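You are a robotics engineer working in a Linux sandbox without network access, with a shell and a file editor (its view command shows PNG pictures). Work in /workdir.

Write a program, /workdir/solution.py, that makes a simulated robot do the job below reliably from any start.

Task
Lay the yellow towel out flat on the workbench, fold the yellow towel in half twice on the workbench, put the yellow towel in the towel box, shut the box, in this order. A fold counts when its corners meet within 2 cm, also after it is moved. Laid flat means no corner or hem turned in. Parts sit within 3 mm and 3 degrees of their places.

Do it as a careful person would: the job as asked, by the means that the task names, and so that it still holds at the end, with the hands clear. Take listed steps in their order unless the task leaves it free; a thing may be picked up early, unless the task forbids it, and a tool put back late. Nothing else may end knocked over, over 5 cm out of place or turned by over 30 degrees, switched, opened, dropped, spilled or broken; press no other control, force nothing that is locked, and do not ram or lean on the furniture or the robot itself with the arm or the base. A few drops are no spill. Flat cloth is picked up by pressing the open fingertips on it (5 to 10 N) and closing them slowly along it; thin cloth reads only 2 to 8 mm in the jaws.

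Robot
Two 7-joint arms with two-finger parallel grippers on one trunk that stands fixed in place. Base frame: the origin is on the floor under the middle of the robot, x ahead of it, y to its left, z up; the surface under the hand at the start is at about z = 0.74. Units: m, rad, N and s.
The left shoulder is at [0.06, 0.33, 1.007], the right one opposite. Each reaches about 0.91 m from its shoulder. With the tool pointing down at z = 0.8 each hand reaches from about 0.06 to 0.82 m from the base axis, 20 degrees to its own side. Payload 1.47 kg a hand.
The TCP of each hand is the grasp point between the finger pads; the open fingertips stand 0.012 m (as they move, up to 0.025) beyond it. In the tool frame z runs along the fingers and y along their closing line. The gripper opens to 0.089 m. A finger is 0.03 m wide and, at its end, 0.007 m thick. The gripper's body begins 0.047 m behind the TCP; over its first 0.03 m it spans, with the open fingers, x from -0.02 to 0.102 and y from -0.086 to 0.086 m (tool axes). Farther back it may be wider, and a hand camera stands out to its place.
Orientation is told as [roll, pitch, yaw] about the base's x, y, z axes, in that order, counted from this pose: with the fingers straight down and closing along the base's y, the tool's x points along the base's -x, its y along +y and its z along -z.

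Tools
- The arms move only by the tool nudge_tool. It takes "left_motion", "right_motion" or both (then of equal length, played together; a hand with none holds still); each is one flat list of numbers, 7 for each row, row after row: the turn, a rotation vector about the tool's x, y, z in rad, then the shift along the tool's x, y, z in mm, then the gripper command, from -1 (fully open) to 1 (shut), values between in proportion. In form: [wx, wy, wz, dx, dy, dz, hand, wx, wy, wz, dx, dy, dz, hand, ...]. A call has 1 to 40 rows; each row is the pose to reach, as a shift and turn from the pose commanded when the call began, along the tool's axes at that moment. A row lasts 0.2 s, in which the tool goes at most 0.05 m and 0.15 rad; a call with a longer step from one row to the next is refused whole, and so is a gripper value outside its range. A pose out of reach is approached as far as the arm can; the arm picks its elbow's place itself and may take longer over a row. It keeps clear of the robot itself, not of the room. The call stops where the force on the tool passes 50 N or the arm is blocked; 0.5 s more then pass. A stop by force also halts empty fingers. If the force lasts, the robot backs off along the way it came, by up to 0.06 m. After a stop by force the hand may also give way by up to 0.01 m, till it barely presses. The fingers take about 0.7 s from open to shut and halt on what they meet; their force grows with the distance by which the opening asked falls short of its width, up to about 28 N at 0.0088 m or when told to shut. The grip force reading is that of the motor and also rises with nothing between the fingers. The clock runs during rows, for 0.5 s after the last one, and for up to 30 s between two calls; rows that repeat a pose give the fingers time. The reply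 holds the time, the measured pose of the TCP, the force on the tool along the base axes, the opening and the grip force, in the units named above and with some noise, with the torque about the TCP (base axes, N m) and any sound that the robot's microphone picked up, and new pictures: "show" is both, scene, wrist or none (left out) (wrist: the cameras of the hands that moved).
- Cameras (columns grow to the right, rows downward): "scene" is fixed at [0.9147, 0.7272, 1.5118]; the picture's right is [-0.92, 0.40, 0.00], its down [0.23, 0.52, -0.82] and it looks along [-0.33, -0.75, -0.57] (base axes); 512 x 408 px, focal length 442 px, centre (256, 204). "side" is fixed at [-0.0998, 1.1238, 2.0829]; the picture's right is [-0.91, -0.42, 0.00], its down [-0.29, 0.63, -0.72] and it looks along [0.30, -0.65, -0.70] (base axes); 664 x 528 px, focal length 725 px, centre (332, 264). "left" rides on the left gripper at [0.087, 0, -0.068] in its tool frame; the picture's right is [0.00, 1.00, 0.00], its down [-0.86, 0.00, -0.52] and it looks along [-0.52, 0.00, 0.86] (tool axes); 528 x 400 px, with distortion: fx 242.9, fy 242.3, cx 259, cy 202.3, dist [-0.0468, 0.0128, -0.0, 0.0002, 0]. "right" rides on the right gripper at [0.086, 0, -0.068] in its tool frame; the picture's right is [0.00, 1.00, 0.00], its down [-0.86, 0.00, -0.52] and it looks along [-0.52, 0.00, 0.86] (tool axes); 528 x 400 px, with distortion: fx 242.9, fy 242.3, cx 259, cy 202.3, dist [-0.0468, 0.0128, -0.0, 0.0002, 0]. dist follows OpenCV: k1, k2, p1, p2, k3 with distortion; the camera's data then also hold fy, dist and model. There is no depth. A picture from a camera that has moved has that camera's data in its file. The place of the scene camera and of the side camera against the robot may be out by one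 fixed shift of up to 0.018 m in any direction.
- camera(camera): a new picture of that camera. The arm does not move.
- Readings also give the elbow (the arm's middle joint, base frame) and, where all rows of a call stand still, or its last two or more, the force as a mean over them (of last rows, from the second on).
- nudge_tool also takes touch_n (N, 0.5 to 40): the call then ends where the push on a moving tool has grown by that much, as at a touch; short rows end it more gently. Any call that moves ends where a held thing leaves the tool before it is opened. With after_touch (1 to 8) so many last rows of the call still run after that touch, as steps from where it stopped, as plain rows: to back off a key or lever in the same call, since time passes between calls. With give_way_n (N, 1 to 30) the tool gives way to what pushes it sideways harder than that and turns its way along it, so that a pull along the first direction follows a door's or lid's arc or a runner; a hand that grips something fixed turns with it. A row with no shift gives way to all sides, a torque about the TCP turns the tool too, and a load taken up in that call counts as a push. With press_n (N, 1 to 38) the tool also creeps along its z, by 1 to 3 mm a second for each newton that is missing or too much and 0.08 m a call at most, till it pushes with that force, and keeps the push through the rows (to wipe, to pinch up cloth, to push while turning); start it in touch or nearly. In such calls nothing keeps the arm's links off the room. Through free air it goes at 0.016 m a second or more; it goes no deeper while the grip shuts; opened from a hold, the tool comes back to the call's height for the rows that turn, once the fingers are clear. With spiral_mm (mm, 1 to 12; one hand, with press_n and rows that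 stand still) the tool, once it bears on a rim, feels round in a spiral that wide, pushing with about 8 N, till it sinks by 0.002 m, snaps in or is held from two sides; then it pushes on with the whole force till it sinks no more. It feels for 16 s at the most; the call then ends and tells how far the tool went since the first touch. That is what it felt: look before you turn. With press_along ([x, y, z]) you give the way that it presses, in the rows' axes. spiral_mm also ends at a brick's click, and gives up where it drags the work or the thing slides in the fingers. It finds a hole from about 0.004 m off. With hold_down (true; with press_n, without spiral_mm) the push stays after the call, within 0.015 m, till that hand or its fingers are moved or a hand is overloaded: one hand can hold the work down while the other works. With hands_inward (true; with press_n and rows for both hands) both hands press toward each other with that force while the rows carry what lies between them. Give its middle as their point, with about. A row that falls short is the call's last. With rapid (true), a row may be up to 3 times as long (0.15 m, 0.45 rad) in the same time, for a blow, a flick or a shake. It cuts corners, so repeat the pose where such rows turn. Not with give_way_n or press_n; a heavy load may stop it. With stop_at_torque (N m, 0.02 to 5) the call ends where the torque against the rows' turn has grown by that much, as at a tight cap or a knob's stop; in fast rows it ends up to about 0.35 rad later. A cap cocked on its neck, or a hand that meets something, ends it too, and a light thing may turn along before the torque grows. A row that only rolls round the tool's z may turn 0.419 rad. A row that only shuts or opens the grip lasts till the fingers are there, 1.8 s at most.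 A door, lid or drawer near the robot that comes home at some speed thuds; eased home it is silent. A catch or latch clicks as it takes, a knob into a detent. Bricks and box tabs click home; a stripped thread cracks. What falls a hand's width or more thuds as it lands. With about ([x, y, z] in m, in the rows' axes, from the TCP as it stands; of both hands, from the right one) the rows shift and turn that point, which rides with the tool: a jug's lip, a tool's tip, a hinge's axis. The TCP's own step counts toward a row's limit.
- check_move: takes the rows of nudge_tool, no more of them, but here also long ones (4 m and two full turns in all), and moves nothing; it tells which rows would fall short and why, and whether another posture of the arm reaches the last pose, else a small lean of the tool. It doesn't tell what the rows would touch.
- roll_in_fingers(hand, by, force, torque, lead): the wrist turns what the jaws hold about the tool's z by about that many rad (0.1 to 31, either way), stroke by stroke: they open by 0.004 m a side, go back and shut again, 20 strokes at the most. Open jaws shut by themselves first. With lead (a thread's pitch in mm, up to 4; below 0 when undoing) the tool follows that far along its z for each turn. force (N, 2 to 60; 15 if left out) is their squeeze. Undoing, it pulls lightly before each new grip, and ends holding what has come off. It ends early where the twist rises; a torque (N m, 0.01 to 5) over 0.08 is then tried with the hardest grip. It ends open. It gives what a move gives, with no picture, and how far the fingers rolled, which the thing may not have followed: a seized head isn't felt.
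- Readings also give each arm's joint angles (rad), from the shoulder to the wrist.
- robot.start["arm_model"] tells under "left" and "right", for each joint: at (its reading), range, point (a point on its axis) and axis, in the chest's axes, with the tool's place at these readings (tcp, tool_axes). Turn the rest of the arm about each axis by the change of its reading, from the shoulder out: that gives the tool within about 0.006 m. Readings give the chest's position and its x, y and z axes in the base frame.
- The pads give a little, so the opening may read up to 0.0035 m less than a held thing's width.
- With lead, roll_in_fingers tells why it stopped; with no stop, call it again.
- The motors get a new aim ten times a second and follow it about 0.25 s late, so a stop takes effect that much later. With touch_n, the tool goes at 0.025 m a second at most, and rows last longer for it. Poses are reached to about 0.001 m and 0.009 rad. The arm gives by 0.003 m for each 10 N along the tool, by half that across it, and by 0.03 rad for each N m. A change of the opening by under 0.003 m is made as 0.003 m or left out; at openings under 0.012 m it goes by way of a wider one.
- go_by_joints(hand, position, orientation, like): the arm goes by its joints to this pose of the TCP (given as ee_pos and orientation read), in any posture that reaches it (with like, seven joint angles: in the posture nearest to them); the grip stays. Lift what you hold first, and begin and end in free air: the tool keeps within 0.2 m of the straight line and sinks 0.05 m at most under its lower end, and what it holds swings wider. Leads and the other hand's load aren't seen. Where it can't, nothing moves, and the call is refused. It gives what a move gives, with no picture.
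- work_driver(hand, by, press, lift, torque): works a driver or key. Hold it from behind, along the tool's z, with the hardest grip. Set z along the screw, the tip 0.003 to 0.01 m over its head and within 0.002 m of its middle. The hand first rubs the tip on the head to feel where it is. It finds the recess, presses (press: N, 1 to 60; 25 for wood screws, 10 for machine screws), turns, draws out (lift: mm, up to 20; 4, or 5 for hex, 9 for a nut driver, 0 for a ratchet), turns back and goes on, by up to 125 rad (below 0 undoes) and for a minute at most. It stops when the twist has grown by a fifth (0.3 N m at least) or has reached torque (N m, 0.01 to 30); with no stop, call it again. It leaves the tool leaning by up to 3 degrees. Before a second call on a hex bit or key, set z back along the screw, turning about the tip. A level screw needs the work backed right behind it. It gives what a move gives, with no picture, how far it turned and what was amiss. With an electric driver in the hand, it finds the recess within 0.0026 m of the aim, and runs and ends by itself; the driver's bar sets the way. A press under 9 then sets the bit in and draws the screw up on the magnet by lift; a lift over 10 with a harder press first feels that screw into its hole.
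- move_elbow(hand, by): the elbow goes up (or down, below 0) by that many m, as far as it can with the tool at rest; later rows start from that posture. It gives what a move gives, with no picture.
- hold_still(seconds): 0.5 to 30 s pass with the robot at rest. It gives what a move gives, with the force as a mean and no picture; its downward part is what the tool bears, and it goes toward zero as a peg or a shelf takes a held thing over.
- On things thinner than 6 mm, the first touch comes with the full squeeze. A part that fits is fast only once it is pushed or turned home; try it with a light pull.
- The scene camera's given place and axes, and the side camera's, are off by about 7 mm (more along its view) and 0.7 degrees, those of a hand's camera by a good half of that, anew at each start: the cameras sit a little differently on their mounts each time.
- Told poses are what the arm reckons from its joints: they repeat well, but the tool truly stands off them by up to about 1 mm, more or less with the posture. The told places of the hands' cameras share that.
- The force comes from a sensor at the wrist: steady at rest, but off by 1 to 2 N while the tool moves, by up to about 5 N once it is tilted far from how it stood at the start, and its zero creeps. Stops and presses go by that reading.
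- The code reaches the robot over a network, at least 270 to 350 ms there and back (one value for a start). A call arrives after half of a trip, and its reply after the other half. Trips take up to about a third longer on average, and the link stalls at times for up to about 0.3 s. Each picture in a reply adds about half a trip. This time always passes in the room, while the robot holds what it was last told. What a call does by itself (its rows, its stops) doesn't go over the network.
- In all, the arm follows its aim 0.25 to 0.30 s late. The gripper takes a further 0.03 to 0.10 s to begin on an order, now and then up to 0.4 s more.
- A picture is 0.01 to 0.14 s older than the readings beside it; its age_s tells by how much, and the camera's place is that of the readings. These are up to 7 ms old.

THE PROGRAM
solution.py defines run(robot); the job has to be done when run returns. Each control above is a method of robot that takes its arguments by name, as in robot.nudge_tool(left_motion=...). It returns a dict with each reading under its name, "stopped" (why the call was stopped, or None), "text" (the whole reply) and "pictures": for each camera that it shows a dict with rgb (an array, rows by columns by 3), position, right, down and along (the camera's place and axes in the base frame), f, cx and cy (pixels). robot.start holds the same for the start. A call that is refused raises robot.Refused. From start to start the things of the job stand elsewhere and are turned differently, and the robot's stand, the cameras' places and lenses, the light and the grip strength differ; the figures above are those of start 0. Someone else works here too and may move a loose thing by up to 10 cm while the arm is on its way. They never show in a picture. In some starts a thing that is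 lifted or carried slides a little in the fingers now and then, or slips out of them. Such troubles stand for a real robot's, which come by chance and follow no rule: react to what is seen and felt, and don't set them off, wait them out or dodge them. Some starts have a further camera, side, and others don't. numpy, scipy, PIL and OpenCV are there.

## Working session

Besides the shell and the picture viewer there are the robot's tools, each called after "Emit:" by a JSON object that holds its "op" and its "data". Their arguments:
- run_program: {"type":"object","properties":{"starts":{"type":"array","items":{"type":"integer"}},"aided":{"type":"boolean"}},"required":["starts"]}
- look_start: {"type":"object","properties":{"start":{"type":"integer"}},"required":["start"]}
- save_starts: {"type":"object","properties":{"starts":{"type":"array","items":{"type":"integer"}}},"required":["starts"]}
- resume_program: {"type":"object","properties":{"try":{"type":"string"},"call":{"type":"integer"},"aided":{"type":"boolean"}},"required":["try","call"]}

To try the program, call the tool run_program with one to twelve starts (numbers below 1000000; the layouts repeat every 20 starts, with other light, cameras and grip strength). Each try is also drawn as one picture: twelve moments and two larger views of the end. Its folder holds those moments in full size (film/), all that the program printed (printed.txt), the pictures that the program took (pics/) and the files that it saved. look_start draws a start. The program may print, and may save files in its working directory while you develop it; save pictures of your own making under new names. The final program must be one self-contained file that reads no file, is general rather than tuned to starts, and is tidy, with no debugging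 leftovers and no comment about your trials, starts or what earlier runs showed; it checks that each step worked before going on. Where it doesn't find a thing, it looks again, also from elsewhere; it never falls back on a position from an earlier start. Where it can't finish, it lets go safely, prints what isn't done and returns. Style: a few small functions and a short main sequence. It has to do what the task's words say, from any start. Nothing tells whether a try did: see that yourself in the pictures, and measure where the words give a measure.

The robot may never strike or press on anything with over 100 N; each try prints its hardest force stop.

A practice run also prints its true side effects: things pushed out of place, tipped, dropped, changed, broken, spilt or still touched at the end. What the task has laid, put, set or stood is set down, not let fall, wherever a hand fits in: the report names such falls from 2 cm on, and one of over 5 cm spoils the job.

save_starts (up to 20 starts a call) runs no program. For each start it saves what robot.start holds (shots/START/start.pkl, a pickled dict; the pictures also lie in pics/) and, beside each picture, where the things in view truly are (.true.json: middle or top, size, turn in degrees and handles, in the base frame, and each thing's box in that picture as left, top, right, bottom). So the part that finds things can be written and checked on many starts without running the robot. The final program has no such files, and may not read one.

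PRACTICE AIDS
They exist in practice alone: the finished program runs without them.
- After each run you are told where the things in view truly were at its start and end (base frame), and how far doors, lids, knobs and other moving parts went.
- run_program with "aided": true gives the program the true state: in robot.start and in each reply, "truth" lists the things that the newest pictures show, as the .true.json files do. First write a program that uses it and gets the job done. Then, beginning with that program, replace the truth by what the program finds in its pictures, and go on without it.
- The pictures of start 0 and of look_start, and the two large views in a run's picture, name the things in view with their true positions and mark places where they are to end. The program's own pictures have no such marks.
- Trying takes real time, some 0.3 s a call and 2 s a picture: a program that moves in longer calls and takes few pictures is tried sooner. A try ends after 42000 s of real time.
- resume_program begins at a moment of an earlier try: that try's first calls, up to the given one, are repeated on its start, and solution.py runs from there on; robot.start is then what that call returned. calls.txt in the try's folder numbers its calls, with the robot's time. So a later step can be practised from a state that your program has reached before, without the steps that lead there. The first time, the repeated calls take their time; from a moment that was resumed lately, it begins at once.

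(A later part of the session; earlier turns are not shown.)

```bash
cd /workdir && cat src/e_fold.py src/g_main.py
```

```text
# ---------------------------------------------------------------- folding

PRESSED = 0.0033      # thickness of a layer under a finger that pins it
FROM_HEM, SHEAR, OVER1, OVER2 = 0.06, 0.0, 0.0, 0.0

def finger_at(xy, height, yaw, gap, side, tilt=0.0):
    """The pose that puts the tip of the finger on one side at a height over the bench, leaning to that side."""
    p = pose((0, 0), 0, yaw, gap, side * tilt)
    p[:3] = vec(*xy, BENCH + height) - vec(*(side * np.cos(tilt)), np.sin(tilt)) * gap / 2 - axes_of(p)[:, 2] * tip_length(gap)
    return p


def yaw_near(yaw, closing):
    return yaw + wrapped(closing_yaw(closing) - yaw, np.pi)


def bulge_at(patch, point, outward):
    """How far the outline stands beyond a point, within a finger's width."""
    out, aside = ((ring_of(patch.outline) - point) @ np.array([outward, (-outward[1], outward[0])]).T).T
    return out[abs(aside) < 0.018].max(initial=-0.01)


def scooping(edge, inward, yaw, depth, layers):
    """The poses in which the inner finger pins the layers while the outer one gathers them from the bench."""
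    height = layers * PRESSED
    return [finger_at(edge + depth * inward, 0.85 * height, yaw, gap, inward, min(0.48, np.arcsin((height - 0.001) / (gap + FINGER))))
            for gap in np.linspace(depth + 0.006, 0.011 + 0.0037 * layers, 8)]


def scoop(rig, ways):
    """Takes hold of an edge; returns the poses of the hands, set upright."""
    rig.travel({h: changed(way[0], rise=0.024) for h, way in ways.items()})
    rig.move({h: way[:1] for h, way in ways.items()}, speed=0.03, rest=1)
    rig.play({h: way[1:] + [changed(way[-1], gap=0)] for h, way in ways.items()})
    if not all(map(rig.holds, ways)):
        raise Trouble("the fingers found no cloth")
    return {h: changed(rig.aim[h], lean=(0, 0)) for h in ways}


def stroking(edge, outward, yaw, length, height):
    """The poses in which shut fingers stroke a turned-up edge outward and pat it down."""
    course = ((-1, length + 0.005), (-1, 0.022), (-0.6, 0.018), (-0.25, 0.008), (-0.2, 0), (-0.2, 0.03))
    return [finger_at(edge + (share * length - 0.011) * outward, height + rise, yaw, 0.004, -outward) for share, rise in course]


def lay_down(rig, ends, way, depth, height):
    """Pins the held cloth with the trailing finger, lets its gathered edge unroll to each hand's (edge, yaw) and smooths it."""
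    def at(hand, shift, rise, gap):
        edge, yaw = ends[hand]
        return finger_at(edge + (shift - depth) * way, height + rise, yaw, gap, -way)

    wide = min(depth + 0.012, 0.066)
    carry(rig, {h: [at(h, -0.002, 0, 0)] for h in ends}, 0.04)
    rig.play({h: [at(h, -0.006, -0.15 * height, gap) for gap in np.linspace(rig.gap(h) + 0.004, wide, 6)] for h in ends})
    rig.move({h: [at(h, -0.008, depth + 0.005, wide)] for h in ends}, speed=0.08)
    rig.move({h: stroking(edge, way, yaw, depth + 0.008, height) for h, (edge, yaw) in ends.items()}, speed=0.07)


def turn_over(rig, patch, jobs, way, depth, layers):
    """Scoops up an edge and takes it in a low arc onto the opposite one; a hand's job is (point, its place, yaw)."""
    ways, ends, height = {}, {}, 2 * layers * LAYER
    for hand, (point, place, yaw) in jobs.items():
        bulge, yaw = bulge_at(patch, point, -way), yaw_near(yaw, way)
        ways[hand] = scooping(point - bulge * way, way, yaw, depth, layers)
        ends[hand] = place + (bulge - 0.006) * way, yaw
    starts = scoop(rig, ways)
    stops = {h: finger_at(edge - (depth + 0.002) * way, height + 0.012, yaw, 0, -way) for h, (edge, yaw) in ends.items()}
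    apex = 0.04 + 0.015 * layers
    arc = ((0.06, 0.03), (0.3, apex), (0.75, 0.8 * apex), (0.97, 0.015), (1, 0))
    carry(rig, {h: [changed(starts[h] + share * (stops[h] - starts[h]), rise=rise) for share, rise in arc] for h in jobs}, 0.15)
    lay_down(rig, ends, way, depth, height)


def check_folded(rig, near, size, layers):
    """The folded towel, if it has the size it should have."""
    patch = find_towel(rig, near, "right", layers)
    if (patch.size > size + 0.03).any() or (patch.size < size - 0.02).any() or patch.area < 0.8 * patch.size.prod():
        raise Trouble("the layers of the fold do not meet")
    return patch


def smooth_corners(rig, patch):
    """Strokes down the two corners by which the towel was laid."""
    quad = rectangle_of(patch)
    ways = {}
    for hand, corner, beside, beyond in (("left", *quad[[0, 1, 3]]), ("right", *quad[[1, 0, 2]])):
        outward = unit(unit(corner - beside) + unit(corner - beyond))
        ways[hand] = stroking(corner - 0.006 * outward, outward, yaw_near(SIDE[hand] * 0.75 * np.pi, outward), 0.045, LAYER)
    rig.travel({h: way[0] for h, way in ways.items()})
    rig.move(ways, speed=0.07)
    patch = find_towel(rig, patch.middle, "right")
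    if not is_flat(patch):
        raise Trouble("the towel no longer lies flat")
    return patch


def fold_lengthwise(rig, patch):
    """Both hands turn the near hem over onto the far one."""
    near_left, near_right, far_right, far_left = rectangle_of(patch)
    across = unit(near_left + far_left - near_right - far_right)
    ahead = vec(across[1], -across[0])
    lead = SHEAR * across + OVER1 * ahead
    jobs = {"left": (near_left - 0.021 * across, far_left - 0.021 * across + lead, np.pi / 2),
            "right": (near_right + 0.021 * across, far_right + 0.025 * across + lead, -np.pi / 2)}
    turn_over(rig, patch, jobs, ahead, 0.034, 1)
    return check_folded(rig, patch.middle + ahead * TOWEL[1] / 4, TOWEL * (1, 0.5), 2)


def fold_across(rig, patch):
    """The right hand turns the right end of the folded strip over onto its left end; returns where the packet lies."""
    right, left = rectangle_of(patch)[2:]
    across = unit(left - right)
    from_hem = 0.06 * vec(-across[1], across[0])
    turn_over(rig, patch, {"right": (right + from_hem, left + from_hem + OVER2 * across, -np.pi)}, across, 0.046, 2)
    return patch.middle + across * TOWEL[0] / 4


# ---------------------------------------------------------------- into the box

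FLOOR = 0.005         # height of the box's floor over the bench
PACKET_GRIP = 0.067   # the lowest of four layers is only caught by a scoop this deep


def packet_scooping(patch):
    """The poses that scoop up the open end of the packet, and the direction in which that end points."""
    right, left = rectangle_of(patch)[2:]
    across = unit(left - right)
    point = left + FROM_HEM * vec(-across[1], across[0])
    return scooping(point + bulge_at(patch, point, across) * across, -across, yaw_near(-np.pi, across), PACKET_GRIP, 4), across


def draw_near(rig, patch):
    """Presses on the packet and slides it toward the right arm."""
    start, shift = patch.middle - (0, 0.015), vec(0, -0.1)
    rig.travel({"right": pose(start, BENCH + 0.045 + tip_length(0.07), -np.pi, 0.07)})
    rig.touch_down("right", BENCH + 0.008 + tip_length(0.07), 3)
    rig.move({"right": [changed(rig.aim["right"], xy=start + shift)]}, speed=0.06, rest=1)
    return check_folded(rig, patch.middle + shift, TOWEL / 2, 4)


def stow(rig, site, patch):
    """Carries the packet by its open end, which keeps the corners together, and draws it over the rim into the box."""
    if max(overreach("right", p) for p in packet_scooping(patch)[0]) > 0:
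        patch = draw_near(rig, patch)
    way, across = packet_scooping(patch)
    held = scoop(rig, {"right": way})["right"]
    carry(rig, {"right": [changed(held, xy=held[:2] - shift * across, z=z) for shift, z in ((0.02, 0.82), (0.1, 0.92), (0.1, 0.98))]}, 0.15)
    ahead, yaw = along(site.box[2]), site.box[2] - 1.5 * np.pi
    middle = site.box[:2] + (0.068 - FROM_HEM) * along(yaw + np.pi)
    course = [finger_at(middle + x * ahead, FLOOR + height, yaw, 0, -ahead)
              for x, height in ((-0.15, 0.22), (-0.14, 0.17), (-0.1, 0.11), (-0.05, 0.075), (0.01, 0.045), (0.031, 0.028))]
    carry(rig, {"right": course[:1]}, 0.18, rest=2)
    carry(rig, {"right": course[1:]}, 0.1)
    lay_down(rig, {"right": (middle + 0.1 * ahead, yaw)}, ahead, PACKET_GRIP, FLOOR + 4 * LAYER)


def outer_corner(rig, box, rough):
    """Where the outermost edges of the packet in the box meet, seen from right above."""
    yaw, frame = box[2] - 1.5 * np.pi, np.array([along(box[2]), along(box[2] - np.pi / 2)])
    rig.travel({"right": pose(rough - 0.09 * frame[1], 0.94, yaw, WIDE)})
    patches = rig.look("right").patches("towel", BENCH + FLOOR + 2 * LAYER)
    points = np.vstack([ring_of(p.outline) - rough for p in patches] + [[1, 1]]) @ frame.T
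    points = points[(abs(points) < 0.04).all(1)]
    if not len(points):
        raise Trouble("the corners of the packet are not seen")
    return rough + points.max(0) @ frame


def thickness_to(rig, limit, outward, floor):
    """Feels how high the cloth lies beyond a line through limit."""
    at = lambda height: finger_at(limit + FINGER * outward, floor + height, yaw_near(-1.5 * np.pi, outward), 0.003, -outward)
    rig.travel({"right": at(0.03)})
    rig.touch_down("right", at(0.002)[2], 2)
    return rig.measured("right")[0][2] - at(0)[2]


def is_stowed(rig, site):
    """Whether a packet of the right size lies within the box's walls, with all four layers reaching into its corner."""
    box = site.box = find_box(rig, site.box)
    patches = look_at(rig, "right", box[:2], 1.0, grip_yaw("right", box)).patches("towel", BENCH + 0.022)
    if not patches or beyond_hull(patches[0].outline, footprint(box, BOX - 0.01)).max() > 0.004 or abs(patches[0].size - TOWEL / 2).max() > 0.03:
        return False
    outward = along(box[2] - np.pi / 4)
    corner = outer_corner(rig, box, max(patches[0].outline, key=lambda xy: xy @ outward))
    return thickness_to(rig, corner - 0.02 * outward, outward, FLOOR) > 3.2 * LAYER


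# ---------------------------------------------------------------- the job

def pack_towel(rig, site):
    make_room(rig, site)
    flat = smooth_corners(rig, lay_flat(rig, site))
    packet = fold_across(rig, fold_lengthwise(rig, flat))
    site.box = find_box(rig, site.box)
    stow(rig, site, check_folded(rig, packet, TOWEL / 2, 4))


def do_job(rig, site):
    packed = False
    for _ in range(8):
        try:
            if packed:
                free_box(rig, site)
            else:
                pack_towel(rig, site)
            packed = is_stowed(rig, site)
            if packed:
                return shut_box(rig, site)
        except Trouble as trouble:
            recover(rig, site, trouble)
    raise Trouble("the box is not shut" if packed else "the towel does not lie folded in the box")


def run(robot):
    rig = Rig(robot)
    try:
        do_job(rig, Site(rig))
        print("The towel lies folded in the shut box.")
    except Trouble as trouble:
        print("Not done:", trouble)
    rig.travel({})
```

```bash
cd /workdir && cat src/c_find.py src/d_flat.py
```

```text
# ---------------------------------------------------------------- finding things

VANTAGES = [(0.50, -0.48), (0.50, -0.15), (0.50, 0.20), (0.62, 0.42), (0.66, -0.42), (0.66, -0.08)]


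def nearer_hand(xy):
    return "left" if xy[1] > 0.0 else "right"


def look_at(rig, hand, xy, height=1.05, yaw=None):
    """A view from above in which the open fingers do not hide the place."""
    yaw = SIDE[hand] * np.pi if yaw is None else yaw
    rig.travel({hand: pose(xy - 0.05 * along(yaw), height, yaw, WIDE)})
    return rig.look(hand)


def search(rig, name, pick, near, hand=None):
    """The whole outline of a thing: looks at a likely place first and then all over the bench."""
    for place in [near, *sorted(VANTAGES, key=lambda v: np.linalg.norm(v - near))]:
        for height in (1.05, 1.08, 1.14):
            patch = pick(look_at(rig, hand or nearer_hand(place), vec(*place), height))
            if patch is None:
                break
            if patch.whole or height > 1.1:
                return patch
            place = np.clip(patch.middle + (0, 0.03), (0.33, -0.62), (0.70, 0.45))
        hand = None
    raise Trouble(f"the {name} is nowhere to be seen")


def grip_yaw(hand, place):
    """The yaw with which the jaws close along the long side of the lid or the box."""
    middle = 0.75 * np.pi * SIDE[hand]
    return middle + wrapped(place[2] - np.pi / 2 - middle, np.pi)


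def find_lid(rig, hand, place):
    """The lid's place (x, y, yaw), seen from right above it."""
    for _ in range(4):
        lid = lid_in(look_at(rig, hand, place[:2], LID_TOP + 0.26, grip_yaw(hand, place))) or search(rig, "lid", lid_in, place[:2])
        moved, place = np.linalg.norm(lid.middle - place[:2]), vec(*lid.middle, lid.yaw)
        if moved < 0.03:
            return place
    raise Trouble("the lid is not clearly seen")


def find_box(rig, place):
    """The box's place (x, y, yaw), seen from right above it."""
    for _ in range(4):
        patch = box_in(look_at(rig, "right", place[:2], RIM + 0.26, grip_yaw("right", place))) or search(rig, "box", box_in, place[:2])
        seen, share = fit_block(patch, vec(*patch.middle, patch.yaw), (BENCH, RIM))
        moved, place = np.linalg.norm(seen[:2] - place[:2]), vec(*seen[:2], wrapped(seen[2], np.pi))
        if share > 0.85 and moved < 0.03 and patch.clear.mean() > 0.8:
            return place
    raise Trouble("the box is not clearly seen")


def find_towel(rig, near, hand=None, layers=1):
    def largest(view):
        return next((p for p in view.patches("towel", BENCH + layers * LAYER) if p.area > 0.004), None)

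    return search(rig, "towel", largest, near, hand)


def calibrate(rig):
    """Finds the box, and from three sides of it how the right hand's camera truly sits."""
    box = vec(*VANTAGES[0], 0)
    for _ in range(3):
        box = find_box(rig, box)
        stands = ((-0.5, (0.03, 0.02), 1.08), (-1.0, (0.02, -0.06), 1.0), (-1.5, (-0.04, 0.02), 1.08))
        patches = [box_in(look_at(rig, "right", box[:2] + shift, z, turn * np.pi)) for turn, shift, z in stands]
        if all(patches):
            mount, box, share = fit_mount(patches, box)
            if share > 0.85:
                rig.mount["right"] = mount
                return box
    raise Trouble("the views of the box do not agree")


def overlap(a, b):
    return min(len(a), len(b)) > 2 and cv2.intersectConvexConvex(a, b)[0] > 0


class Site:
    """Where the things stand, and the free strip of the bench between them."""

    def __init__(self, rig):
        self.box, self.lid = calibrate(rig), vec(0.42, 0.20, np.pi / 2)
        self.tray, self.near = np.zeros((0, 2), np.float32), 0.30
        rig.aside["right"] = min(self.box[1], rig.aside["right"])
        self.find_edge(look_at(rig, "right", self.box[:2] + (0, 0.3)))
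        self.survey(rig)
        self.towel = self.tray.mean(0) if len(self.tray) else self.origin + (0.17, 0)

    def survey(self, rig):
        self.lid = find_lid(rig, "left", self.lid)
        self.tray = self.tray_in(look_at(rig, "left", self.lid[:2] + (0.22, 0)))

    @staticmethod
    def tray_in(view):
        parts = [p.outline for p in view.patches("tray", BENCH + 0.02)]
        return cv2.convexHull(np.vstack(parts).astype(np.float32))[:, 0] if parts else np.zeros((0, 2), np.float32)

    @property
    def right(self):
        return footprint(self.box)[:, 1].max()

    @property
    def left(self):
        tray = self.tray[self.tray[:, 0] < self.near + 0.33]
        return min(footprint(self.lid)[:, 1].min(), tray[:, 1].min(initial=1))

    @property
    def middle(self):
        """The y of the middle of the spread towel, with more room beside the tall box."""
        return self.right + TOWEL[0] / 2 + np.clip(self.left - self.right - TOWEL[0] - 0.03, 0.05, 0.085)

    @property
    def origin(self):
        """The middle of the spread towel's near hem."""
        return vec(self.near, self.middle)

    def find_edge(self, view):
        """Sets how near to the robot the towel may lie on the bench."""
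        xs = np.arange(0.44, 0.25, -0.005)
        ys = np.linspace(self.right + 0.08, self.right + 0.3, 9)
        bench = [np.mean(view.shows("pale", np.column_stack([np.full(9, x), ys]), BENCH)) > 0.5 for x in xs]
        self.near = max(0.30, xs[np.argmin(bench + [False]) - 1] + 0.03)

    def is_free(self, view):
        """Whether a view shows nothing but the towel on the strip."""
        grid = self.origin + 0.01 * np.mgrid[0:28, -20:21].reshape(2, -1).T
        return sum(view.shows(colour, grid, BENCH + LAYER).sum() for colour in ("wood", "tray")) < 25

    def room_for(self, xy, closing, gap):
        """Whether fingers that stand on the bench there miss the box and the tray."""
        fingers = lambda beyond: footprint(vec(*xy, heading(closing)), (gap + 2 * beyond, 0.036))
        return not (overlap(fingers(0.025), footprint(self.box)) or overlap(fingers(0.012), self.tray))


# ---------------------------------------------------------------- laying the towel flat

def pinch(rig, spots, gap, highest=BENCH + 0.02):
    """Sets open fingertips on the cloth at each hand's (xy, yaw) and closes them along it."""
    rig.travel({h: pose(xy, highest + tip_length(gap), yaw, gap) for h, (xy, yaw) in spots.items()})
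    for hand in spots:
        rig.touch_down(hand, BENCH + tip_length(gap) - 0.006)

    def closing(p):
        wiggle = 0.001 * along(p[3])
        return [changed(p, xy=p[:2] + wiggle * (k % 2), gap=gap * share, rise=tip_length(gap * share) - tip_length(gap) - 0.0025)
                for k, share in enumerate((1, 1, 0.85, 0.7, 0.55, 0.4, 0))]

    rig.play({h: closing(rig.aim[h]) for h in spots})
    if not all(map(rig.holds, spots)):
        raise Trouble("the fingers found no cloth")


def carry(rig, ways, speed=0.22, **options):
    """Moves hands that hold the cloth, and checks that they still do."""
    touched = rig.move(ways, speed, **options)
    if not all(map(rig.holds, ways)):
        raise Trouble("the cloth slipped from the fingers")
    return touched


def trail(rig, site, hand, xy, yaw, gap, highest):
    """Hangs the towel from one point and draws it down onto the bench; returns where it let go."""
    start, end = site.origin + np.array({"left": ((0.36, 0.14), (0.03, 0.06)), "right": ((0.31, 0.17), (0.03, -0.14))}[hand])
    yaw += half_turns(hand, (xy, yaw), (start, yaw), (end, yaw))
    pinch(rig, {hand: (xy, yaw)}, gap, highest)
    level = changed(rig.aim[hand], lean=(0, 0))
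    carry(rig, {hand: [changed(level, z=0.98), changed(level, xy=start, z=1.24)]}, rest=2)
    carry(rig, {hand: [changed(level, xy=start, z=0.79 + np.linalg.norm(end - start)), changed(level, xy=end, z=0.785)]})
    rig.set_gap([hand], 0.05)
    return end


def both_at(x, middle, spacing, z, yaws):
    return {h: pose((x, middle + SIDE[h] * spacing / 2), z, yaws[h], 0) for h in HANDS}


def in_turn(stations):
    return {h: [station[h] for station in stations] for h in HANDS}


def spread(rig, site, left, right):
    """Lifts two corners, pulls the cloth taut between them and draws it down onto the bench."""
    spots, yaws = {}, {}
    for hand, corner, partner in (("left", left, right), ("right", right, left)):
        xy, yaw = corner_grip(site, hand, corner)
        inward = heading(partner.tip - corner.tip)
        across = inward + wrapped(yaw - inward, np.pi)
        turn = wrapped(-SIDE[hand] * 0.75 * np.pi - across)
        yaw += half_turns(hand, (xy, yaw), (vec(site.near, site.middle + SIDE[hand] * 0.17), yaw + turn))
        spots[hand], yaws[hand] = (xy, yaw), yaw + turn
    pinch(rig, spots, 0.048)
    spacing = min(np.linalg.norm(spots["left"][0] - spots["right"][0]) - 0.025, 0.38)
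    up = {h: changed(rig.aim[h], lean=(0, 0), rise=0.06) for h in HANDS}
    carry(rig, in_turn([up, both_at(site.near + 0.22, site.middle, spacing, 1.06, yaws)]))
    carry(rig, in_turn([both_at(site.near + 0.22, site.middle, 0.40, 1.06, yaws)]), 0.025, touch_n=2)
    spacing = min(rig.aim["left"][1] - rig.aim["right"][1] - 0.008, 0.38)
    way = ((0.38, 1.06), (0.28, 0.98), (0.13, 0.80), (0.03, 0.775))
    stations = [both_at(site.near + x, site.middle, spacing, z, yaws) for x, z in way]
    carry(rig, in_turn(stations[:1]), 0.15)
    carry(rig, in_turn(stations[1:]))
    rig.set_gap(HANDS, 0.05)


def square_corners(patch):
    """The outermost points of a rectangle that lies about square to the robot: near left, near right, far right, far left."""
    ring = ring_of(patch.outline)
    return np.array([ring[np.argmax(ring @ way)] for way in ((-1, 1), (-1, -1), (1, -1), (1, 1))])


def is_flat(patch):
    quad = square_corners(patch)
    sides = np.linalg.norm(quad - np.roll(quad, -1, 0), axis=1) / np.tile(TOWEL, 2)
    crisp = [c.tip for c in corners_of(patch.outline) if c.blunt < 0.009 and abs(c.opening - np.pi / 2) < 0.38]
    return (patch.area > 0.95 * TOWEL.prod() and sides.min() > 0.93 and sides.max() < 1.05
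            and all(any(np.linalg.norm(q - tip) < 0.012 for tip in crisp) for q in quad))


def corner_grip(site, hand, corner):
    """Where and with what yaw a hand can pinch a corner, if it can."""
    xy = corner.tip + 0.02 * corner.inward
    if np.linalg.norm(xy - SHOULDER[hand][:2]) < 0.755 and xy[0] > 0.26:
        for turn in (0, 0.4, -0.4, 0.8, -0.8, 1.2, -1.2):
            closing = along(heading(corner.inward) + turn)
            if site.room_for(xy, closing, 0.048):
                return xy, closing_yaw(closing)


def best_pair(site, patch):
    """The two tips that are most like the ends of a long hem, or else of a diagonal."""
    pairs = []
    for left, right in combinations(sorted(corners_of(patch.outline), key=lambda c: -c.tip[1]), 2):
        length = np.linalg.norm(left.tip - right.tip)
        if length > 0.32 and left.tip[1] - right.tip[1] > 0.2 and corner_grip(site, "left", left) and corner_grip(site, "right", right):
            pairs.append((left.flaw + right.flaw + 2.5 * (length > 1.08 * TOWEL[0]), left, right))
    return min(pairs, key=lambda pair: pair[0])[1:] if pairs else None


def thickest_point(patch):
    ring = ring_of(patch.outline, 0.005).astype(np.float32)
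    grid = patch.middle + 0.01 * np.mgrid[-15:16, -15:16].reshape(2, -1).T
    return max(grid, key=lambda xy: cv2.pointPolygonTest(ring, tuple(map(float, xy)), True))


def lay_flat(rig, site):
    """Opens the towel step by step, till it lies flat."""
    tangled, areas, released = True, [], site.origin
    patch = find_towel(rig, site.towel)
    for _ in range(20):
        if is_flat(patch):
            return patch
        tips = [c for c in corners_of(patch.outline) if corner_grip(site, "right", c)]
        pair = best_pair(site, patch)
        try:
            if tangled or not (tips or pair):
                xy = thickest_point(patch)
                released, areas = trail(rig, site, nearer_hand(xy), xy, np.pi / 2, 0.06, BENCH + 0.08), []
            elif pair:
                spread(rig, site, *pair)
            else:
                tip = max(tips, key=lambda c: np.linalg.norm(c.tip - released) - 0.015 * c.flaw)
                released = trail(rig, site, "right", *corner_grip(site, "right", tip), 0.048, BENCH + 0.03)
        except Trouble as trouble:
            recover(rig, site, trouble)
        site.towel = site.origin + (0.17, 0)
        patch = find_towel(rig, site.towel, "right")
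        if not site.is_free(patch.view):
            site.box = find_box(rig, site.box)
            site.survey(rig)
            make_room(rig, site)
            patch = find_towel(rig, patch.middle)
        areas.append(patch.area / TOWEL.prod())
        tangled = len(areas) > 4 and max(areas[-3:]) < min(0.8, max(areas[:-3]) + 0.05)
    raise Trouble("the towel does not come to lie flat")


def recover(rig, site, trouble):
    """Sets down on the free strip whatever is still held, and opens the hands."""
    print("Trying again:", trouble)
    for hand in HANDS:
        if holds_lid(rig, hand):
            now = rig.aim[hand]
            set_lid_down(rig, hand, changed(now, xy=(now[0], max(now[1], site.middle + 0.05)), rise=0.015, lean=(0, 0)))
    holding = [h for h in HANDS if rig.holds(h) and rig.aim[h][2] > 0.80]
    if len(holding) == 1:
        idle = other(holding[0])
        rig.move({idle: [changed(rig.aim[idle], gap=0.05, rise=0.05), rig.parked(idle)]})
    if holding:
        down = {h: changed(rig.aim[h], xy=site.origin + (0.06, SIDE[h] * 0.14), lean=(0, 0)) for h in holding}
        over = {h: changed(p, xy=p[:2] + (0.2, 0), z=max(p[2], 0.95)) for h, p in down.items()}
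        rig.move({h: [over[h], changed(down[h], z=0.79)] for h in holding})
    shut = [h for h in HANDS if rig.aim[h][6] < 0.03]
    if shut:
        rig.set_gap(shut, 0.045)
```

```bash
cd /workdir && cat src/f_lid.py dev/dbg.py dev/mk2.sh dev/m4.py dev/m5.py dev/m7.py dev/zoom.py dev/cyc.py
```

```text
# ---------------------------------------------------------------- the lid

def holds_lid(rig, hand):
    return rig.aim[hand][6] == 0 and abs(rig.gap(hand) - KNOB) < 0.005


def take_lid(rig, hand, place, highest=LID_TOP):
    """Feels for the plate beside the knob and grips the knob; returns the hand's pose."""
    yaw = grip_yaw(hand, place)
    rig.travel({hand: pose(place, highest + tip_length(0.06) + 0.035, yaw, 0.06)})
    if not rig.touch_down(hand, LID_TOP + tip_length(0.06) - 0.005, 3) or rig.aim[hand][2] > highest + tip_length(0.06) + 0.008:
        raise Trouble("the fingers did not come down beside the knob")
    at = pose(place, rig.aim[hand][2] + 0.002 + tip_length(KNOB) - tip_length(0.06), yaw, 0.06)
    rig.play({hand: [at, at, changed(at, gap=0)]})
    if not holds_lid(rig, hand):
        raise Trouble("the fingers missed the knob")
    return rig.aim[hand]


def set_lid_down(rig, hand, over):
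    carry(rig, {hand: [changed(rig.aim[hand], z=over[2]), over]}, 0.15)
    rig.touch_down(hand, BENCH + 0.03, 7)
    rig.set_gap([hand], 0.06)


def shift_lid(rig, site, goal):
    """The left hand sets the lid down elsewhere on the bench."""
    site.lid = find_lid(rig, "left", site.lid)
    at = take_lid(rig, "left", site.lid)
    set_lid_down(rig, "left", changed(at, xy=goal[:2], yaw=at[3] + wrapped(goal[2] - site.lid[2], np.pi), rise=0.04))
    site.lid = find_lid(rig, "left", goal)


def free_box(rig, site):
    """Lays the lid back on the bench if it has fallen on the box or against it."""
    yaw = grip_yaw("right", site.box)
    knobs = look_at(rig, "right", site.box[:2] + (0, 0.13), 1.08, yaw).knobs(RIM)
    if knobs and np.linalg.norm(knobs[0] - site.box[:2]) < 0.28:
        knobs = look_at(rig, "right", knobs[0] + 0.11 * along(yaw), 1.08, yaw).knobs(RIM) or knobs
        at = take_lid(rig, "right", vec(*knobs[0], site.box[2]), RIM + 0.025)
        site.lid = vec(site.box[0] - 0.01, site.box[1] + 0.37, site.box[2])
        set_lid_down(rig, "right", changed(at, xy=site.lid[:2], z=RIM + 0.11))


def make_room(rig, site):
    """Moves the lid aside if the towel could not be spread between it and the box."""
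    if footprint(site.lid)[:, 1].min() - site.right < TOWEL[0] + 0.10:
        goals = [vec(site.lid[0] - back, site.right + TOWEL[0] + 0.12 + BOX[0] / 2, np.pi / 2) for back in (0, 0.02, 0.04)]
        shift_lid(rig, site, min(goals, key=lambda goal: overlap(footprint(goal), site.tray)))


def lid_in_hand(rig, yaw, drop):
    """Centre, yaw, height and slopes of the held lid's top, which is expected by drop under the TCP."""
    position = rig.measured("right")[0]
    top = position[2] - drop
    patch = max(rig.look("right").patches("wood", top), key=lambda p: len(p.slopes), default=None)
    if patch is not None and holds_lid(rig, "right"):
        seen, share = fit_block(patch, vec(*position[:2], yaw), (top - PLATE, top), 0.02)
        if share > 0.85 and np.linalg.norm(seen[:2] - position[:2]) < 0.02 and abs(seen[3]) < 0.02:
            return seen + vec(0, 0, 0, top, 0, 0)
    raise Trouble("the lid does not sit as it should")


def seat_lid(rig, box, see):
    """Lines the held lid up with the box, lowers it and eases it off any rim that it rides on."""
    beside = 0.02 * along(rig.aim["right"][3] + np.pi)
    for _ in range(3):
        lid, now = see(), rig.aim["right"]
        shift, turn = box[:2] + beside - lid[:2], wrapped(box[2] - lid[2], np.pi)
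        now = changed(now, xy=rig.measured("right")[0][:2] + shift, yaw=now[3] + turn, lean=now[4:6] - lid[4:])
        if np.linalg.norm(shift) < 0.002 and max(abs(turn), *abs(lid[4:])) < 0.012:
            break
        carry(rig, {"right": [now]}, 0.08, rest=1)
    seated = changed(now, xy=now[:2] - beside, rise=RIM + PLATE - lid[3])
    for _ in range(4):
        carry(rig, {"right": [changed(seated, rise=0.011)]}, 0.08, rest=1)
        rig.move({"right": [changed(seated, rise=-0.004)]}, speed=0.025, touch_n=4)
        rig.play({"right": [rig.aim["right"]] * 4}, press_n=4)
        lid = see()
        if lid[3] + np.abs(lid[4:]) @ BOX / 2 < RIM + PLATE + 0.0035:
            return
        seated[:2] -= 0.0015 * unit(lid[4:])
    raise Trouble("the lid does not sink into the box")


def shut_box(rig, site):
    """Takes the lid by its knob and seats it on the box."""
    if np.linalg.norm(site.lid[:2] - SHOULDER["right"][:2]) > 0.67:
        shift_lid(rig, site, vec(site.box[0] - 0.03, max(site.middle + 0.05, -0.1), np.pi / 2))
        site.box = find_box(rig, site.box)
    box, site.lid = site.box, find_lid(rig, "right", site.lid)
    at = take_lid(rig, "right", site.lid)
    drop = at[2] - LID_TOP
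    bias = (lid_in_hand(rig, site.lid[2], drop) - vec(0, 0, 0, LID_TOP, 0, 0)) * vec(0, 0, 0, 1, 0, 0)
    over = pose(box[:2] + (0, 0.02), at[2] + RIM - BENCH + 0.025, grip_yaw("right", box), 0)
    turned = changed(over, xy=box[:2] + (0, 0.31), z=at[2] + 0.04)
    carry(rig, {"right": [changed(at, rise=0.04), turned, changed(over, xy=box[:2] + (0, 0.24))]}, 0.18)
    carry(rig, {"right": [over]}, 0.15, rest=1)
    seat_lid(rig, box, lambda: lid_in_hand(rig, box[2], drop) - bias)
    rig.set_gap(["right"], 0.06)

import time
np.set_printoptions(precision=4, suppress=True, linewidth=200)
_log = open('log.txt', 'w', buffering=1); _print = print
def print(*a, **k): _print(*a, file=_log, **k)
_Rig = Rig
class Rig(_Rig):
    def __init__(s, robot):
        s.truth = {}; s.t0 = time.time(); s.note(robot.start); s.elbow = 0
        _Rig.__init__(s, robot)
    def note(s, r):
        for t in r.get('truth') or []: s.truth[t['name']] = t
    def play(s, paths, **kw):
        try: return _Rig.play(s, paths, **kw)
        finally:
            s.elbow = min(s.elbow, s.reply['right_elbow'][1])
            extra = [l for l in s.reply['text'].split('\n') if not l.startswith(('time_s', 'left_', 'right_', 'chest')) and 'joints allow' not in l and 'as much as was asked' not in l]
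            if extra: print('   !!', s.reply['time_s'], ' | '.join(extra)); s.say('after')
    def swing(s, hand, goal):
        print('   swing', hand, goal); _Rig.swing(s, hand, goal); s.say('swung', [hand])
    def look(s, cam):
        r = s.robot.camera(camera=cam); s.note(r)
        if cam in HANDS:
            d = np.array(r[cam + '_ee_pos']) - s.reply[cam + '_ee_pos'] if cam + '_ee_pos' in r else A(0, 0, 0)
            if np.linalg.norm(d) > 0.0007: print('   settle', d)
        return View(r['pictures'][cam], s.mount.get(cam, np.zeros(6)))
    def say(s, tag, hands=HANDS):
        r = s.reply; f = lambda v, n=3: str(np.round(v, n).tolist()).replace(' ', '')
        print(f"[{tag}] t={r['time_s']} wall={time.time()-s.t0:.0f} elb={s.elbow:.2f}", *[f"| {h[0]} {f(r[h+'_ee_pos'])} w={r[h+'_grip_width']} j={f(r[h+'_joint angles'],1)}" for h in hands])
    def towel(s, cam=None):
        if cam: s.look(cam)
        t = s.truth.get('yellow towel')
        if not t: return
        C = np.array(t['own_corners'])
        print('    true', str(t['own_corners']).replace(' ', ''), 'top', t['top_z'], 'open', t['lies_open'], *([] if np.ptp(C[:, :2], axis=0).max() < 0.07 else [[round(1000 * np.linalg.norm(C[a] - C[b])) for a, b in ((0, 1), (2, 3), (1, 2), (3, 0), (0, 2), (1, 3))]]),
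              *([] if np.ptp(C[:, :2], axis=0).max() >= 0.07 else ['REL', str(np.round(1000 * (C[np.argsort(C[:, 2])] - C[np.argmin(C[:, 2])])[1:]).astype(int).tolist()).replace(' ', ''), 'MAX', round(1000 * max(np.linalg.norm((a - b)[:2]) for a in C for b in C))])); return t
A = vec; PI = np.pi
def _wrap(name, after):
    f = globals().get(name)
    if f is None: return
    def g(*a, **k):
        r = f(*a, **k); after(r, *a, **k); return r
    globals()[name] = g
def _before(name, before):
    f = globals().get(name)
    if f is None: return
    def g(*a, **k):
        before(*a, **k); return f(*a, **k)
    globals()[name] = g
_wrap('find_towel', lambda p, rig, *a: (rig.say('towel', []), print(f'    seen a={p.area/TOWEL.prod():.3f} size={p.size} mid={p.middle} clear={p.clear.mean():.2f}', *[f'({c.tip[0]:.3f},{c.tip[1]:.3f})f{c.flaw:.1f}{_which(rig, c.tip)}' for c in corners_of(p.outline)]), rig.towel()))
for _n, _t in (('find_lid', 'towel box lid'), ('find_box', 'towel box')):
    _wrap(_n, lambda p, rig, *a, _n=_n, _t=_t: print('   ', _n[5:], p, 'true', {k: v for k, v in rig.truth.get(_t, {}).items() if k in ('centre', 'top', 'yaw', 'tilt')}))
def _which(rig, xy):
    t = rig.truth.get('yellow towel')
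    if not t: return ''
    d = np.linalg.norm(np.array(t['own_corners'])[:, :2] - xy, axis=1); return f'c{np.argmin(d)}@{1000*d.min():.0f}'
_before('spread', lambda rig, site, l, r: print('== spread', *[f'({c.tip[0]:.2f},{c.tip[1]:.2f})f{c.flaw:.1f} {_which(rig, c.tip)}' for c in (l, r)], f'len {np.linalg.norm(l.tip - r.tip):.3f}'))
_before('trail', lambda rig, site, hand, xy, yaw, gap, *a: print('== trail', hand, 'heap' if gap > .05 else 'tip', np.round(xy, 2), _which(rig, xy)))
_wrap('fit_mount', lambda r, *a: print('    mount', *r))
_wrap('rectangle_of', lambda r, *a: print('    quad', str(np.round(r, 3).tolist()).replace(' ', '')))
_wrap('pinch', lambda r, rig, spots, *a: rig.say('pinched', list(spots)))
_wrap('edge_pinch', lambda r, rig, *a, **k: rig.say('edge pinched', ['right']))
_wrap('carry', lambda r, rig, ways, *a, **k: rig.say('carried' + (' taut' if r else ''), list(ways)))
_before('recover', lambda rig, *a: rig.say('RECOVER'))
for _n in ('fold_lengthwise', 'fold_across', 'stow', 'shift_lid', 'shut_box', 'free_box'): _before(_n, lambda *a, _n=_n, **k: print('==', _n))
_wrap('lid_in_hand', lambda r, rig, *a: print('    in hand', r, 'tcp', rig.measured('right')[0], 'F', rig.force('right'), {k: v for k, v in rig.truth.get('towel box lid', {}).items() if k in ('centre', 'yaw', 'tilt')}))
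_wrap('is_stowed', lambda r, rig, *a: (print('== stowed', r), rig.towel()))
_wrap('make_room', lambda r, rig, site: print('    site', site.near, site.right, site.left, site.middle))

F = lambda v: str(np.round(1000 * np.array(v)).astype(int).tolist()).replace(' ', '')
def corners(rig, tag, ident=False):
    t = rig.truth.get('yellow towel')
    if not t: return
    C = np.array(t['own_corners'])
    if ident or not hasattr(rig, 'ids'): rig.ids = [np.argmax(C[:, :2] @ w) for w in ((-1, 1), (-1, -1), (1, -1), (1, 1))]
    C = C[rig.ids]
    if tag == 'flat':
        ac = unit((C[0] + C[3] - C[1] - C[2])[:2])
        print('@flat shear', F([(C[0] - C[3])[:2] @ ac, (C[1] - C[2])[:2] @ ac]), 'z', F(C[:, 2] - .743), 'yaw', round(np.degrees(np.arctan2(*ac)), 1), 'open', t['lies_open'], 'top', F(t['top_z'] - .746)); return
    if tag.startswith('box'): C = np.column_stack([-C[:, 1], C[:, 0], C[:, 2]])
    rel = ['A2', F(C[0] - C[3])] + (['B2-B1', F(C[1] - C[2])] if np.linalg.norm(C[2] - C[3]) > 0.15 else ['B2', F(C[1] - C[3]), 'B1', F(C[2] - C[3]), 'MAX', F(max(np.linalg.norm((a - b)[:2]) for a in C for b in C))])
    print(f'@{tag:6s}', *rel, 'zA1', F(C[3, 2] - .743), 'top', F(t['top_z'] - .746), f't={rig.reply["time_s"]:.0f}')
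_before('smooth_corners', lambda rig, *a: corners(rig, 'flat', True))
_before('fold_lengthwise', lambda rig, *a: corners(rig, 'flat', True))
_find = find_towel
def find_towel(rig, near, hand=None, layers=1):
    p = _find(rig, near, hand, layers)
    if layers > 1: corners(rig, f'fold{layers // 2}'); print('@  size', F(p.size), f'fill {p.area / p.size.prod():.3f}')
    return p
_wrap('scoop', lambda r, rig, ways: print('@  jaws', F([rig.gap(h) for h in ways])))
_before('lay_down', lambda rig, ends, *a: print('@  jaws end', F([rig.gap(h) for h in ends])))
_before('draw_near', lambda *a: print('@draw_near'))
_wrap('bulge_at', lambda r, *a: print('    bulge', F(r)))
_wrap('thickness_to', lambda r, rig, *a: print('@  felt', F(r), f'{rig.force("right")[2]:.1f} N'))
_wrap('find_box', lambda r, rig, *a: rig.truth.get('yellow towel') and np.linalg.norm(np.mean(rig.truth['yellow towel']['own_corners'], 0)[:2] - r[:2]) < 0.17 and corners(rig, 'box'))
def _oc(r, rig, box, rough):
    t = rig.truth.get('yellow towel')
    if t:
        fr = np.array([along(box[2]), along(box[2] - np.pi / 2)])
        print('@  corner in box', F(fr @ (r - box[:2])), 'insets', F((r - np.array(t['own_corners'])[rig.ids][[3, 0, 1, 2], :2]) @ fr.T))
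_wrap('outer_corner', _oc)
#!/bin/sh
cd /workdir; cat src/[a-y]_*.py dev/dbg.py $(for f in "$@"; do echo dev/$f.py; done) > solution.py; python3 -c "import ast;ast.parse(open('solution.py').read())"; date
_wrap('outer_corner', lambda r, rig, *a: setattr(rig, 'last_corner', r))
def probes(rig, site):
    box = site.box; outward = along(box[2] - PI / 4); c = rig.last_corner
    for s in (0.015, 0.025): print('@  s', F(s), end=''); thickness_to(rig, c - s * outward, outward, FLOOR)
def run(robot):
    global FROM_HEM, SHEAR, OVER1, OVER2
    rig = Rig(robot); site = Site(rig); rng = np.random.default_rng(int(robot.start['pictures']['scene']['rgb'].sum()))
    for k in range(6):
        if rig.reply['time_s'] > 620: break
        FROM_HEM, SHEAR, OVER1, OVER2 = rng.choice([.045, .06]), rng.choice([-.008, 0, .008]), rng.choice([0, .005]), rng.choice([.002, .007])
        print('@cycle', F([FROM_HEM, SHEAR, OVER1, OVER2])); rig.last_corner = None
        try:
            pack_towel(rig, site); is_stowed(rig, site)
            if rig.last_corner is not None: probes(rig, site)
        except Trouble as trouble: recover(rig, site, trouble)
    rig.travel({})
def setup17(robot):
    rig = Rig(robot); rig.aside['right'] = -0.635; rig.mount['right'] = A(0.0014, 0.0065, 0., 0.0029, 0.0008, 0.0006); rig.ids = [2, 1, 0, 3]
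    site = Site.__new__(Site); site.box = A(0.4667, -0.6347, 0.0028); site.near = 0.3
    return rig, site
def log4(rig, tag, cams=('right',)):
    for c in cams: rig.look(c)
    C = np.array(rig.truth['yellow towel']['own_corners'])[rig.ids] - (0, 0, .743)
    print(f'@{tag:7s}', *[F(c) for c in C], 'top', F(rig.truth['yellow towel']['top_z'] - .746), *[f'{h[0]} {F(rig.measured(h)[0] - (0, 0, .74))} w{F(rig.gap(h))} {rig.force(h)[2]:.1f}N' for h in HANDS])
def scoop(rig, ways):
    rig.travel({h: changed(way[0], rise=0.024) for h, way in ways.items()}); log4(rig, 'hover')
    rig.move({h: way[:1] for h, way in ways.items()}, speed=0.03, rest=1); log4(rig, 'down', HANDS)
    rig.play({h: way[1:] + [changed(way[-1], gap=0)] for h, way in ways.items()}); log4(rig, 'shut', HANDS)
    return {h: changed(rig.aim[h], lean=(0, 0)) for h in ways}
_before('lay_down', lambda rig, *a: log4(rig, 'over', HANDS))
def run(robot):
    rig, site = setup17(robot)
    p = next(iter(rig.look('right').patches('towel', BENCH + LAYER)))
    fold_lengthwise(rig, p); log4(rig, 'end', ())
def run(robot):
    rig, site = setup17(robot)
    p = next(iter(rig.look('right').patches('towel', BENCH + LAYER))); q = rectangle_of(p); X, Y = A(1, 0), A(0, 1)
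    for off in (0.021, 0.075):
        ways = {}
        for h, c in zip(HANDS, q):
            pt = c - SIDE[h] * off * Y; ways[h] = scooping(pt - bulge_at(p, pt, -X) * X, X, SIDE[h] * PI / 2, 0.034, 1)
        rig.travel({h: changed(way[0], rise=0.024) for h, way in ways.items()})
        rig.move({h: way[:1] for h, way in ways.items()}, speed=0.03, rest=1)
        rig.play({h: way[1:] for h, way in ways.items()})
        for g in (0.0147, 0.011, 0.0075, 0.004, 0):
            rig.set_gap(HANDS, g); print('@', F(g), *[f"{h[0]} w={1000*rig.gap(h):.1f} f={rig.reply[h + '_gripper_force']}" for h in HANDS])
        log4(rig, 'shut', HANDS)
        rig.play({h: way[::-2] + way[:1] for h, way in ways.items()}); log4(rig, 'open', ('right',))
import glob,re,sys,json,numpy as np,cv2
from PIL import Image,ImageDraw
def pics(run):
    ts=[float(l.split()[1]) for l in open(f'/workdir/runs/{run}/calls.txt') if 'camera' in l and l[0].isdigit()]
    fs=[f for f in sorted(glob.glob(f'/workdir/runs/{run}/pics/*.png'),key=lambda f:int(f.split('/')[-1].split('_')[0])) if '/000_' not in f]
    return ts[len(ts)-len(fs):],fs
def pic_at(run,t):
    ts,fs=pics(run); return fs[int(np.argmin(np.abs(np.array(ts)-t)))]
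def top(f,c,z,half,px):
    j=json.load(open(f[:-4]+'.json')); R=np.array([j['right'],j['down'],j['along']]); K=np.array([[j['f'],0,j['cx']],[0,j['fy'],j['cy']],[0,0,1]])
    h,w=int(2*half[0]*px),int(2*half[1]*px); u,v=np.meshgrid(np.arange(w),np.arange(h))
    P=np.stack([c[0]+half[0]-v/px,c[1]+half[1]-u/px,0*u+z],-1).reshape(-1,3)
    L=(P-j['position'])@R.T; q=cv2.projectPoints(L,np.zeros(3),np.zeros(3),K,np.array(j['dist'],float))[0].reshape(h,w,2).astype(np.float32)
    return cv2.remap(np.array(Image.open(f).convert('RGB')),q[...,0],q[...,1],cv2.INTER_CUBIC)
def events(run):
    out=[];t=None;C=None
    for l in open(f'/workdir/runs/{run}/log.txt'):
        m=re.match(r'\[towel\] t=(\S+)',l)
        if m:t=float(m[1])
        m=re.match(r'    true (\[\[.*?\]\])',l)
        if m:C=np.array(json.loads(m[1]))
        if l.startswith(('@flat','@fold')): out.append((l.split()[0][1:],t,C,l.strip()))
    return out
if __name__=='__main__':
    rows=[]
    for a in sys.argv[2:]:
        s,k=a.split(':'); run=f'{sys.argv[1]}_start{s}'; E=events(run); i=[n for n,e in enumerate(E) if e[0]=='fold1'][int(k)]
        row=[]
        for e in E[i-1:i+2]:
            C=e[2]; c=C[:,:2].mean(0)
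            if e[0]=='flat': c=(C[:,0].min()+.05,c[1]); half=(.085,.235)
            elif e[0]=='fold1': c=(c[0]-.06,c[1]); half=(.085,.235)
            else: c=(c[0]-.06,c[1]-.05); half=(.085,.085)
            im=Image.fromarray(top(pic_at(run,e[1]+.4),c,.75,half,1400)); ImageDraw.Draw(im).text((2,2),a+' '+e[3][1:48],fill=(255,0,0)); row.append(np.array(im))
        rows.append(np.hstack(row))
    Image.fromarray(np.vstack(rows)).save('/workdir/v/m.png')
import glob,re,sys
for f in sorted(glob.glob(f'/workdir/runs/{sys.argv[1]}_*/log.txt'),key=lambda f:int(re.search(r'start(\d+)',f)[1])):
    st=re.search(r'start(\d+)',f)[1]; T=open(f).read()
    for c in T.split('@cycle')[1:]:
        L=c.split('\n'); o=[st.rjust(2),L[0].strip()]; seq=''; flat=None
        for l in L[1:]:
            if l.startswith('== spread'): seq+='S'
            elif l.startswith('== trail'): seq+='H' if 'heap' in l else 'T'
            elif l.startswith('Trying'):
                w={'no cloth':'n','slipped':'s','layers':'m','reach':'r','no longer':'f'}; k=[v for a,v in w.items() if a in l]; k=k[0] if k else '?'+l[14:50]
                if flat: o.append('!'+k)
                else: seq+=k
            elif l.startswith('@flat'):
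                m=re.match(r'@flat shear (\S+) z (\S+)',l)
                if not flat: o.append(f'n{len(re.findall("[SHT]",seq))}'+''.join(re.findall(r'[sr]|[?]',seq))); o.append(''); flat=len(o)-1
                o[flat]=f'sh{m[1]}'
            elif l.startswith('@fold1'): m=re.match(r'@fold1 +A2 (\S+) B2-B1 (\S+)',l); o.append('F1 '+(re.sub(r',-?\d+\]',']',m[1]+m[2]) if m else '??'))
            elif l.startswith(('@fold2','@box')): o.append(('F2 ' if 'fold' in l else 'BOX ')+''.join(re.sub(r',-?\d+\]',']',x) for x in re.findall(r'\[.*?\]',l))+' '+(re.findall(r'MAX (\d+)',l) or ['?'])[0])
            elif l.startswith('@  jaws'): o.append(('>' if 'end' in l else 'j')+re.search(r'\[(.*)\]',l)[1])
            elif l.startswith('@draw'): o.append('DRAW')
            elif 'felt' in l: o.append('p'+re.search(r'felt (-?\d+)',l)[1])
        print(' '.join(o).replace(' >','>').replace('][','|').replace('[','').replace(']',''), '' if flat else seq)
```

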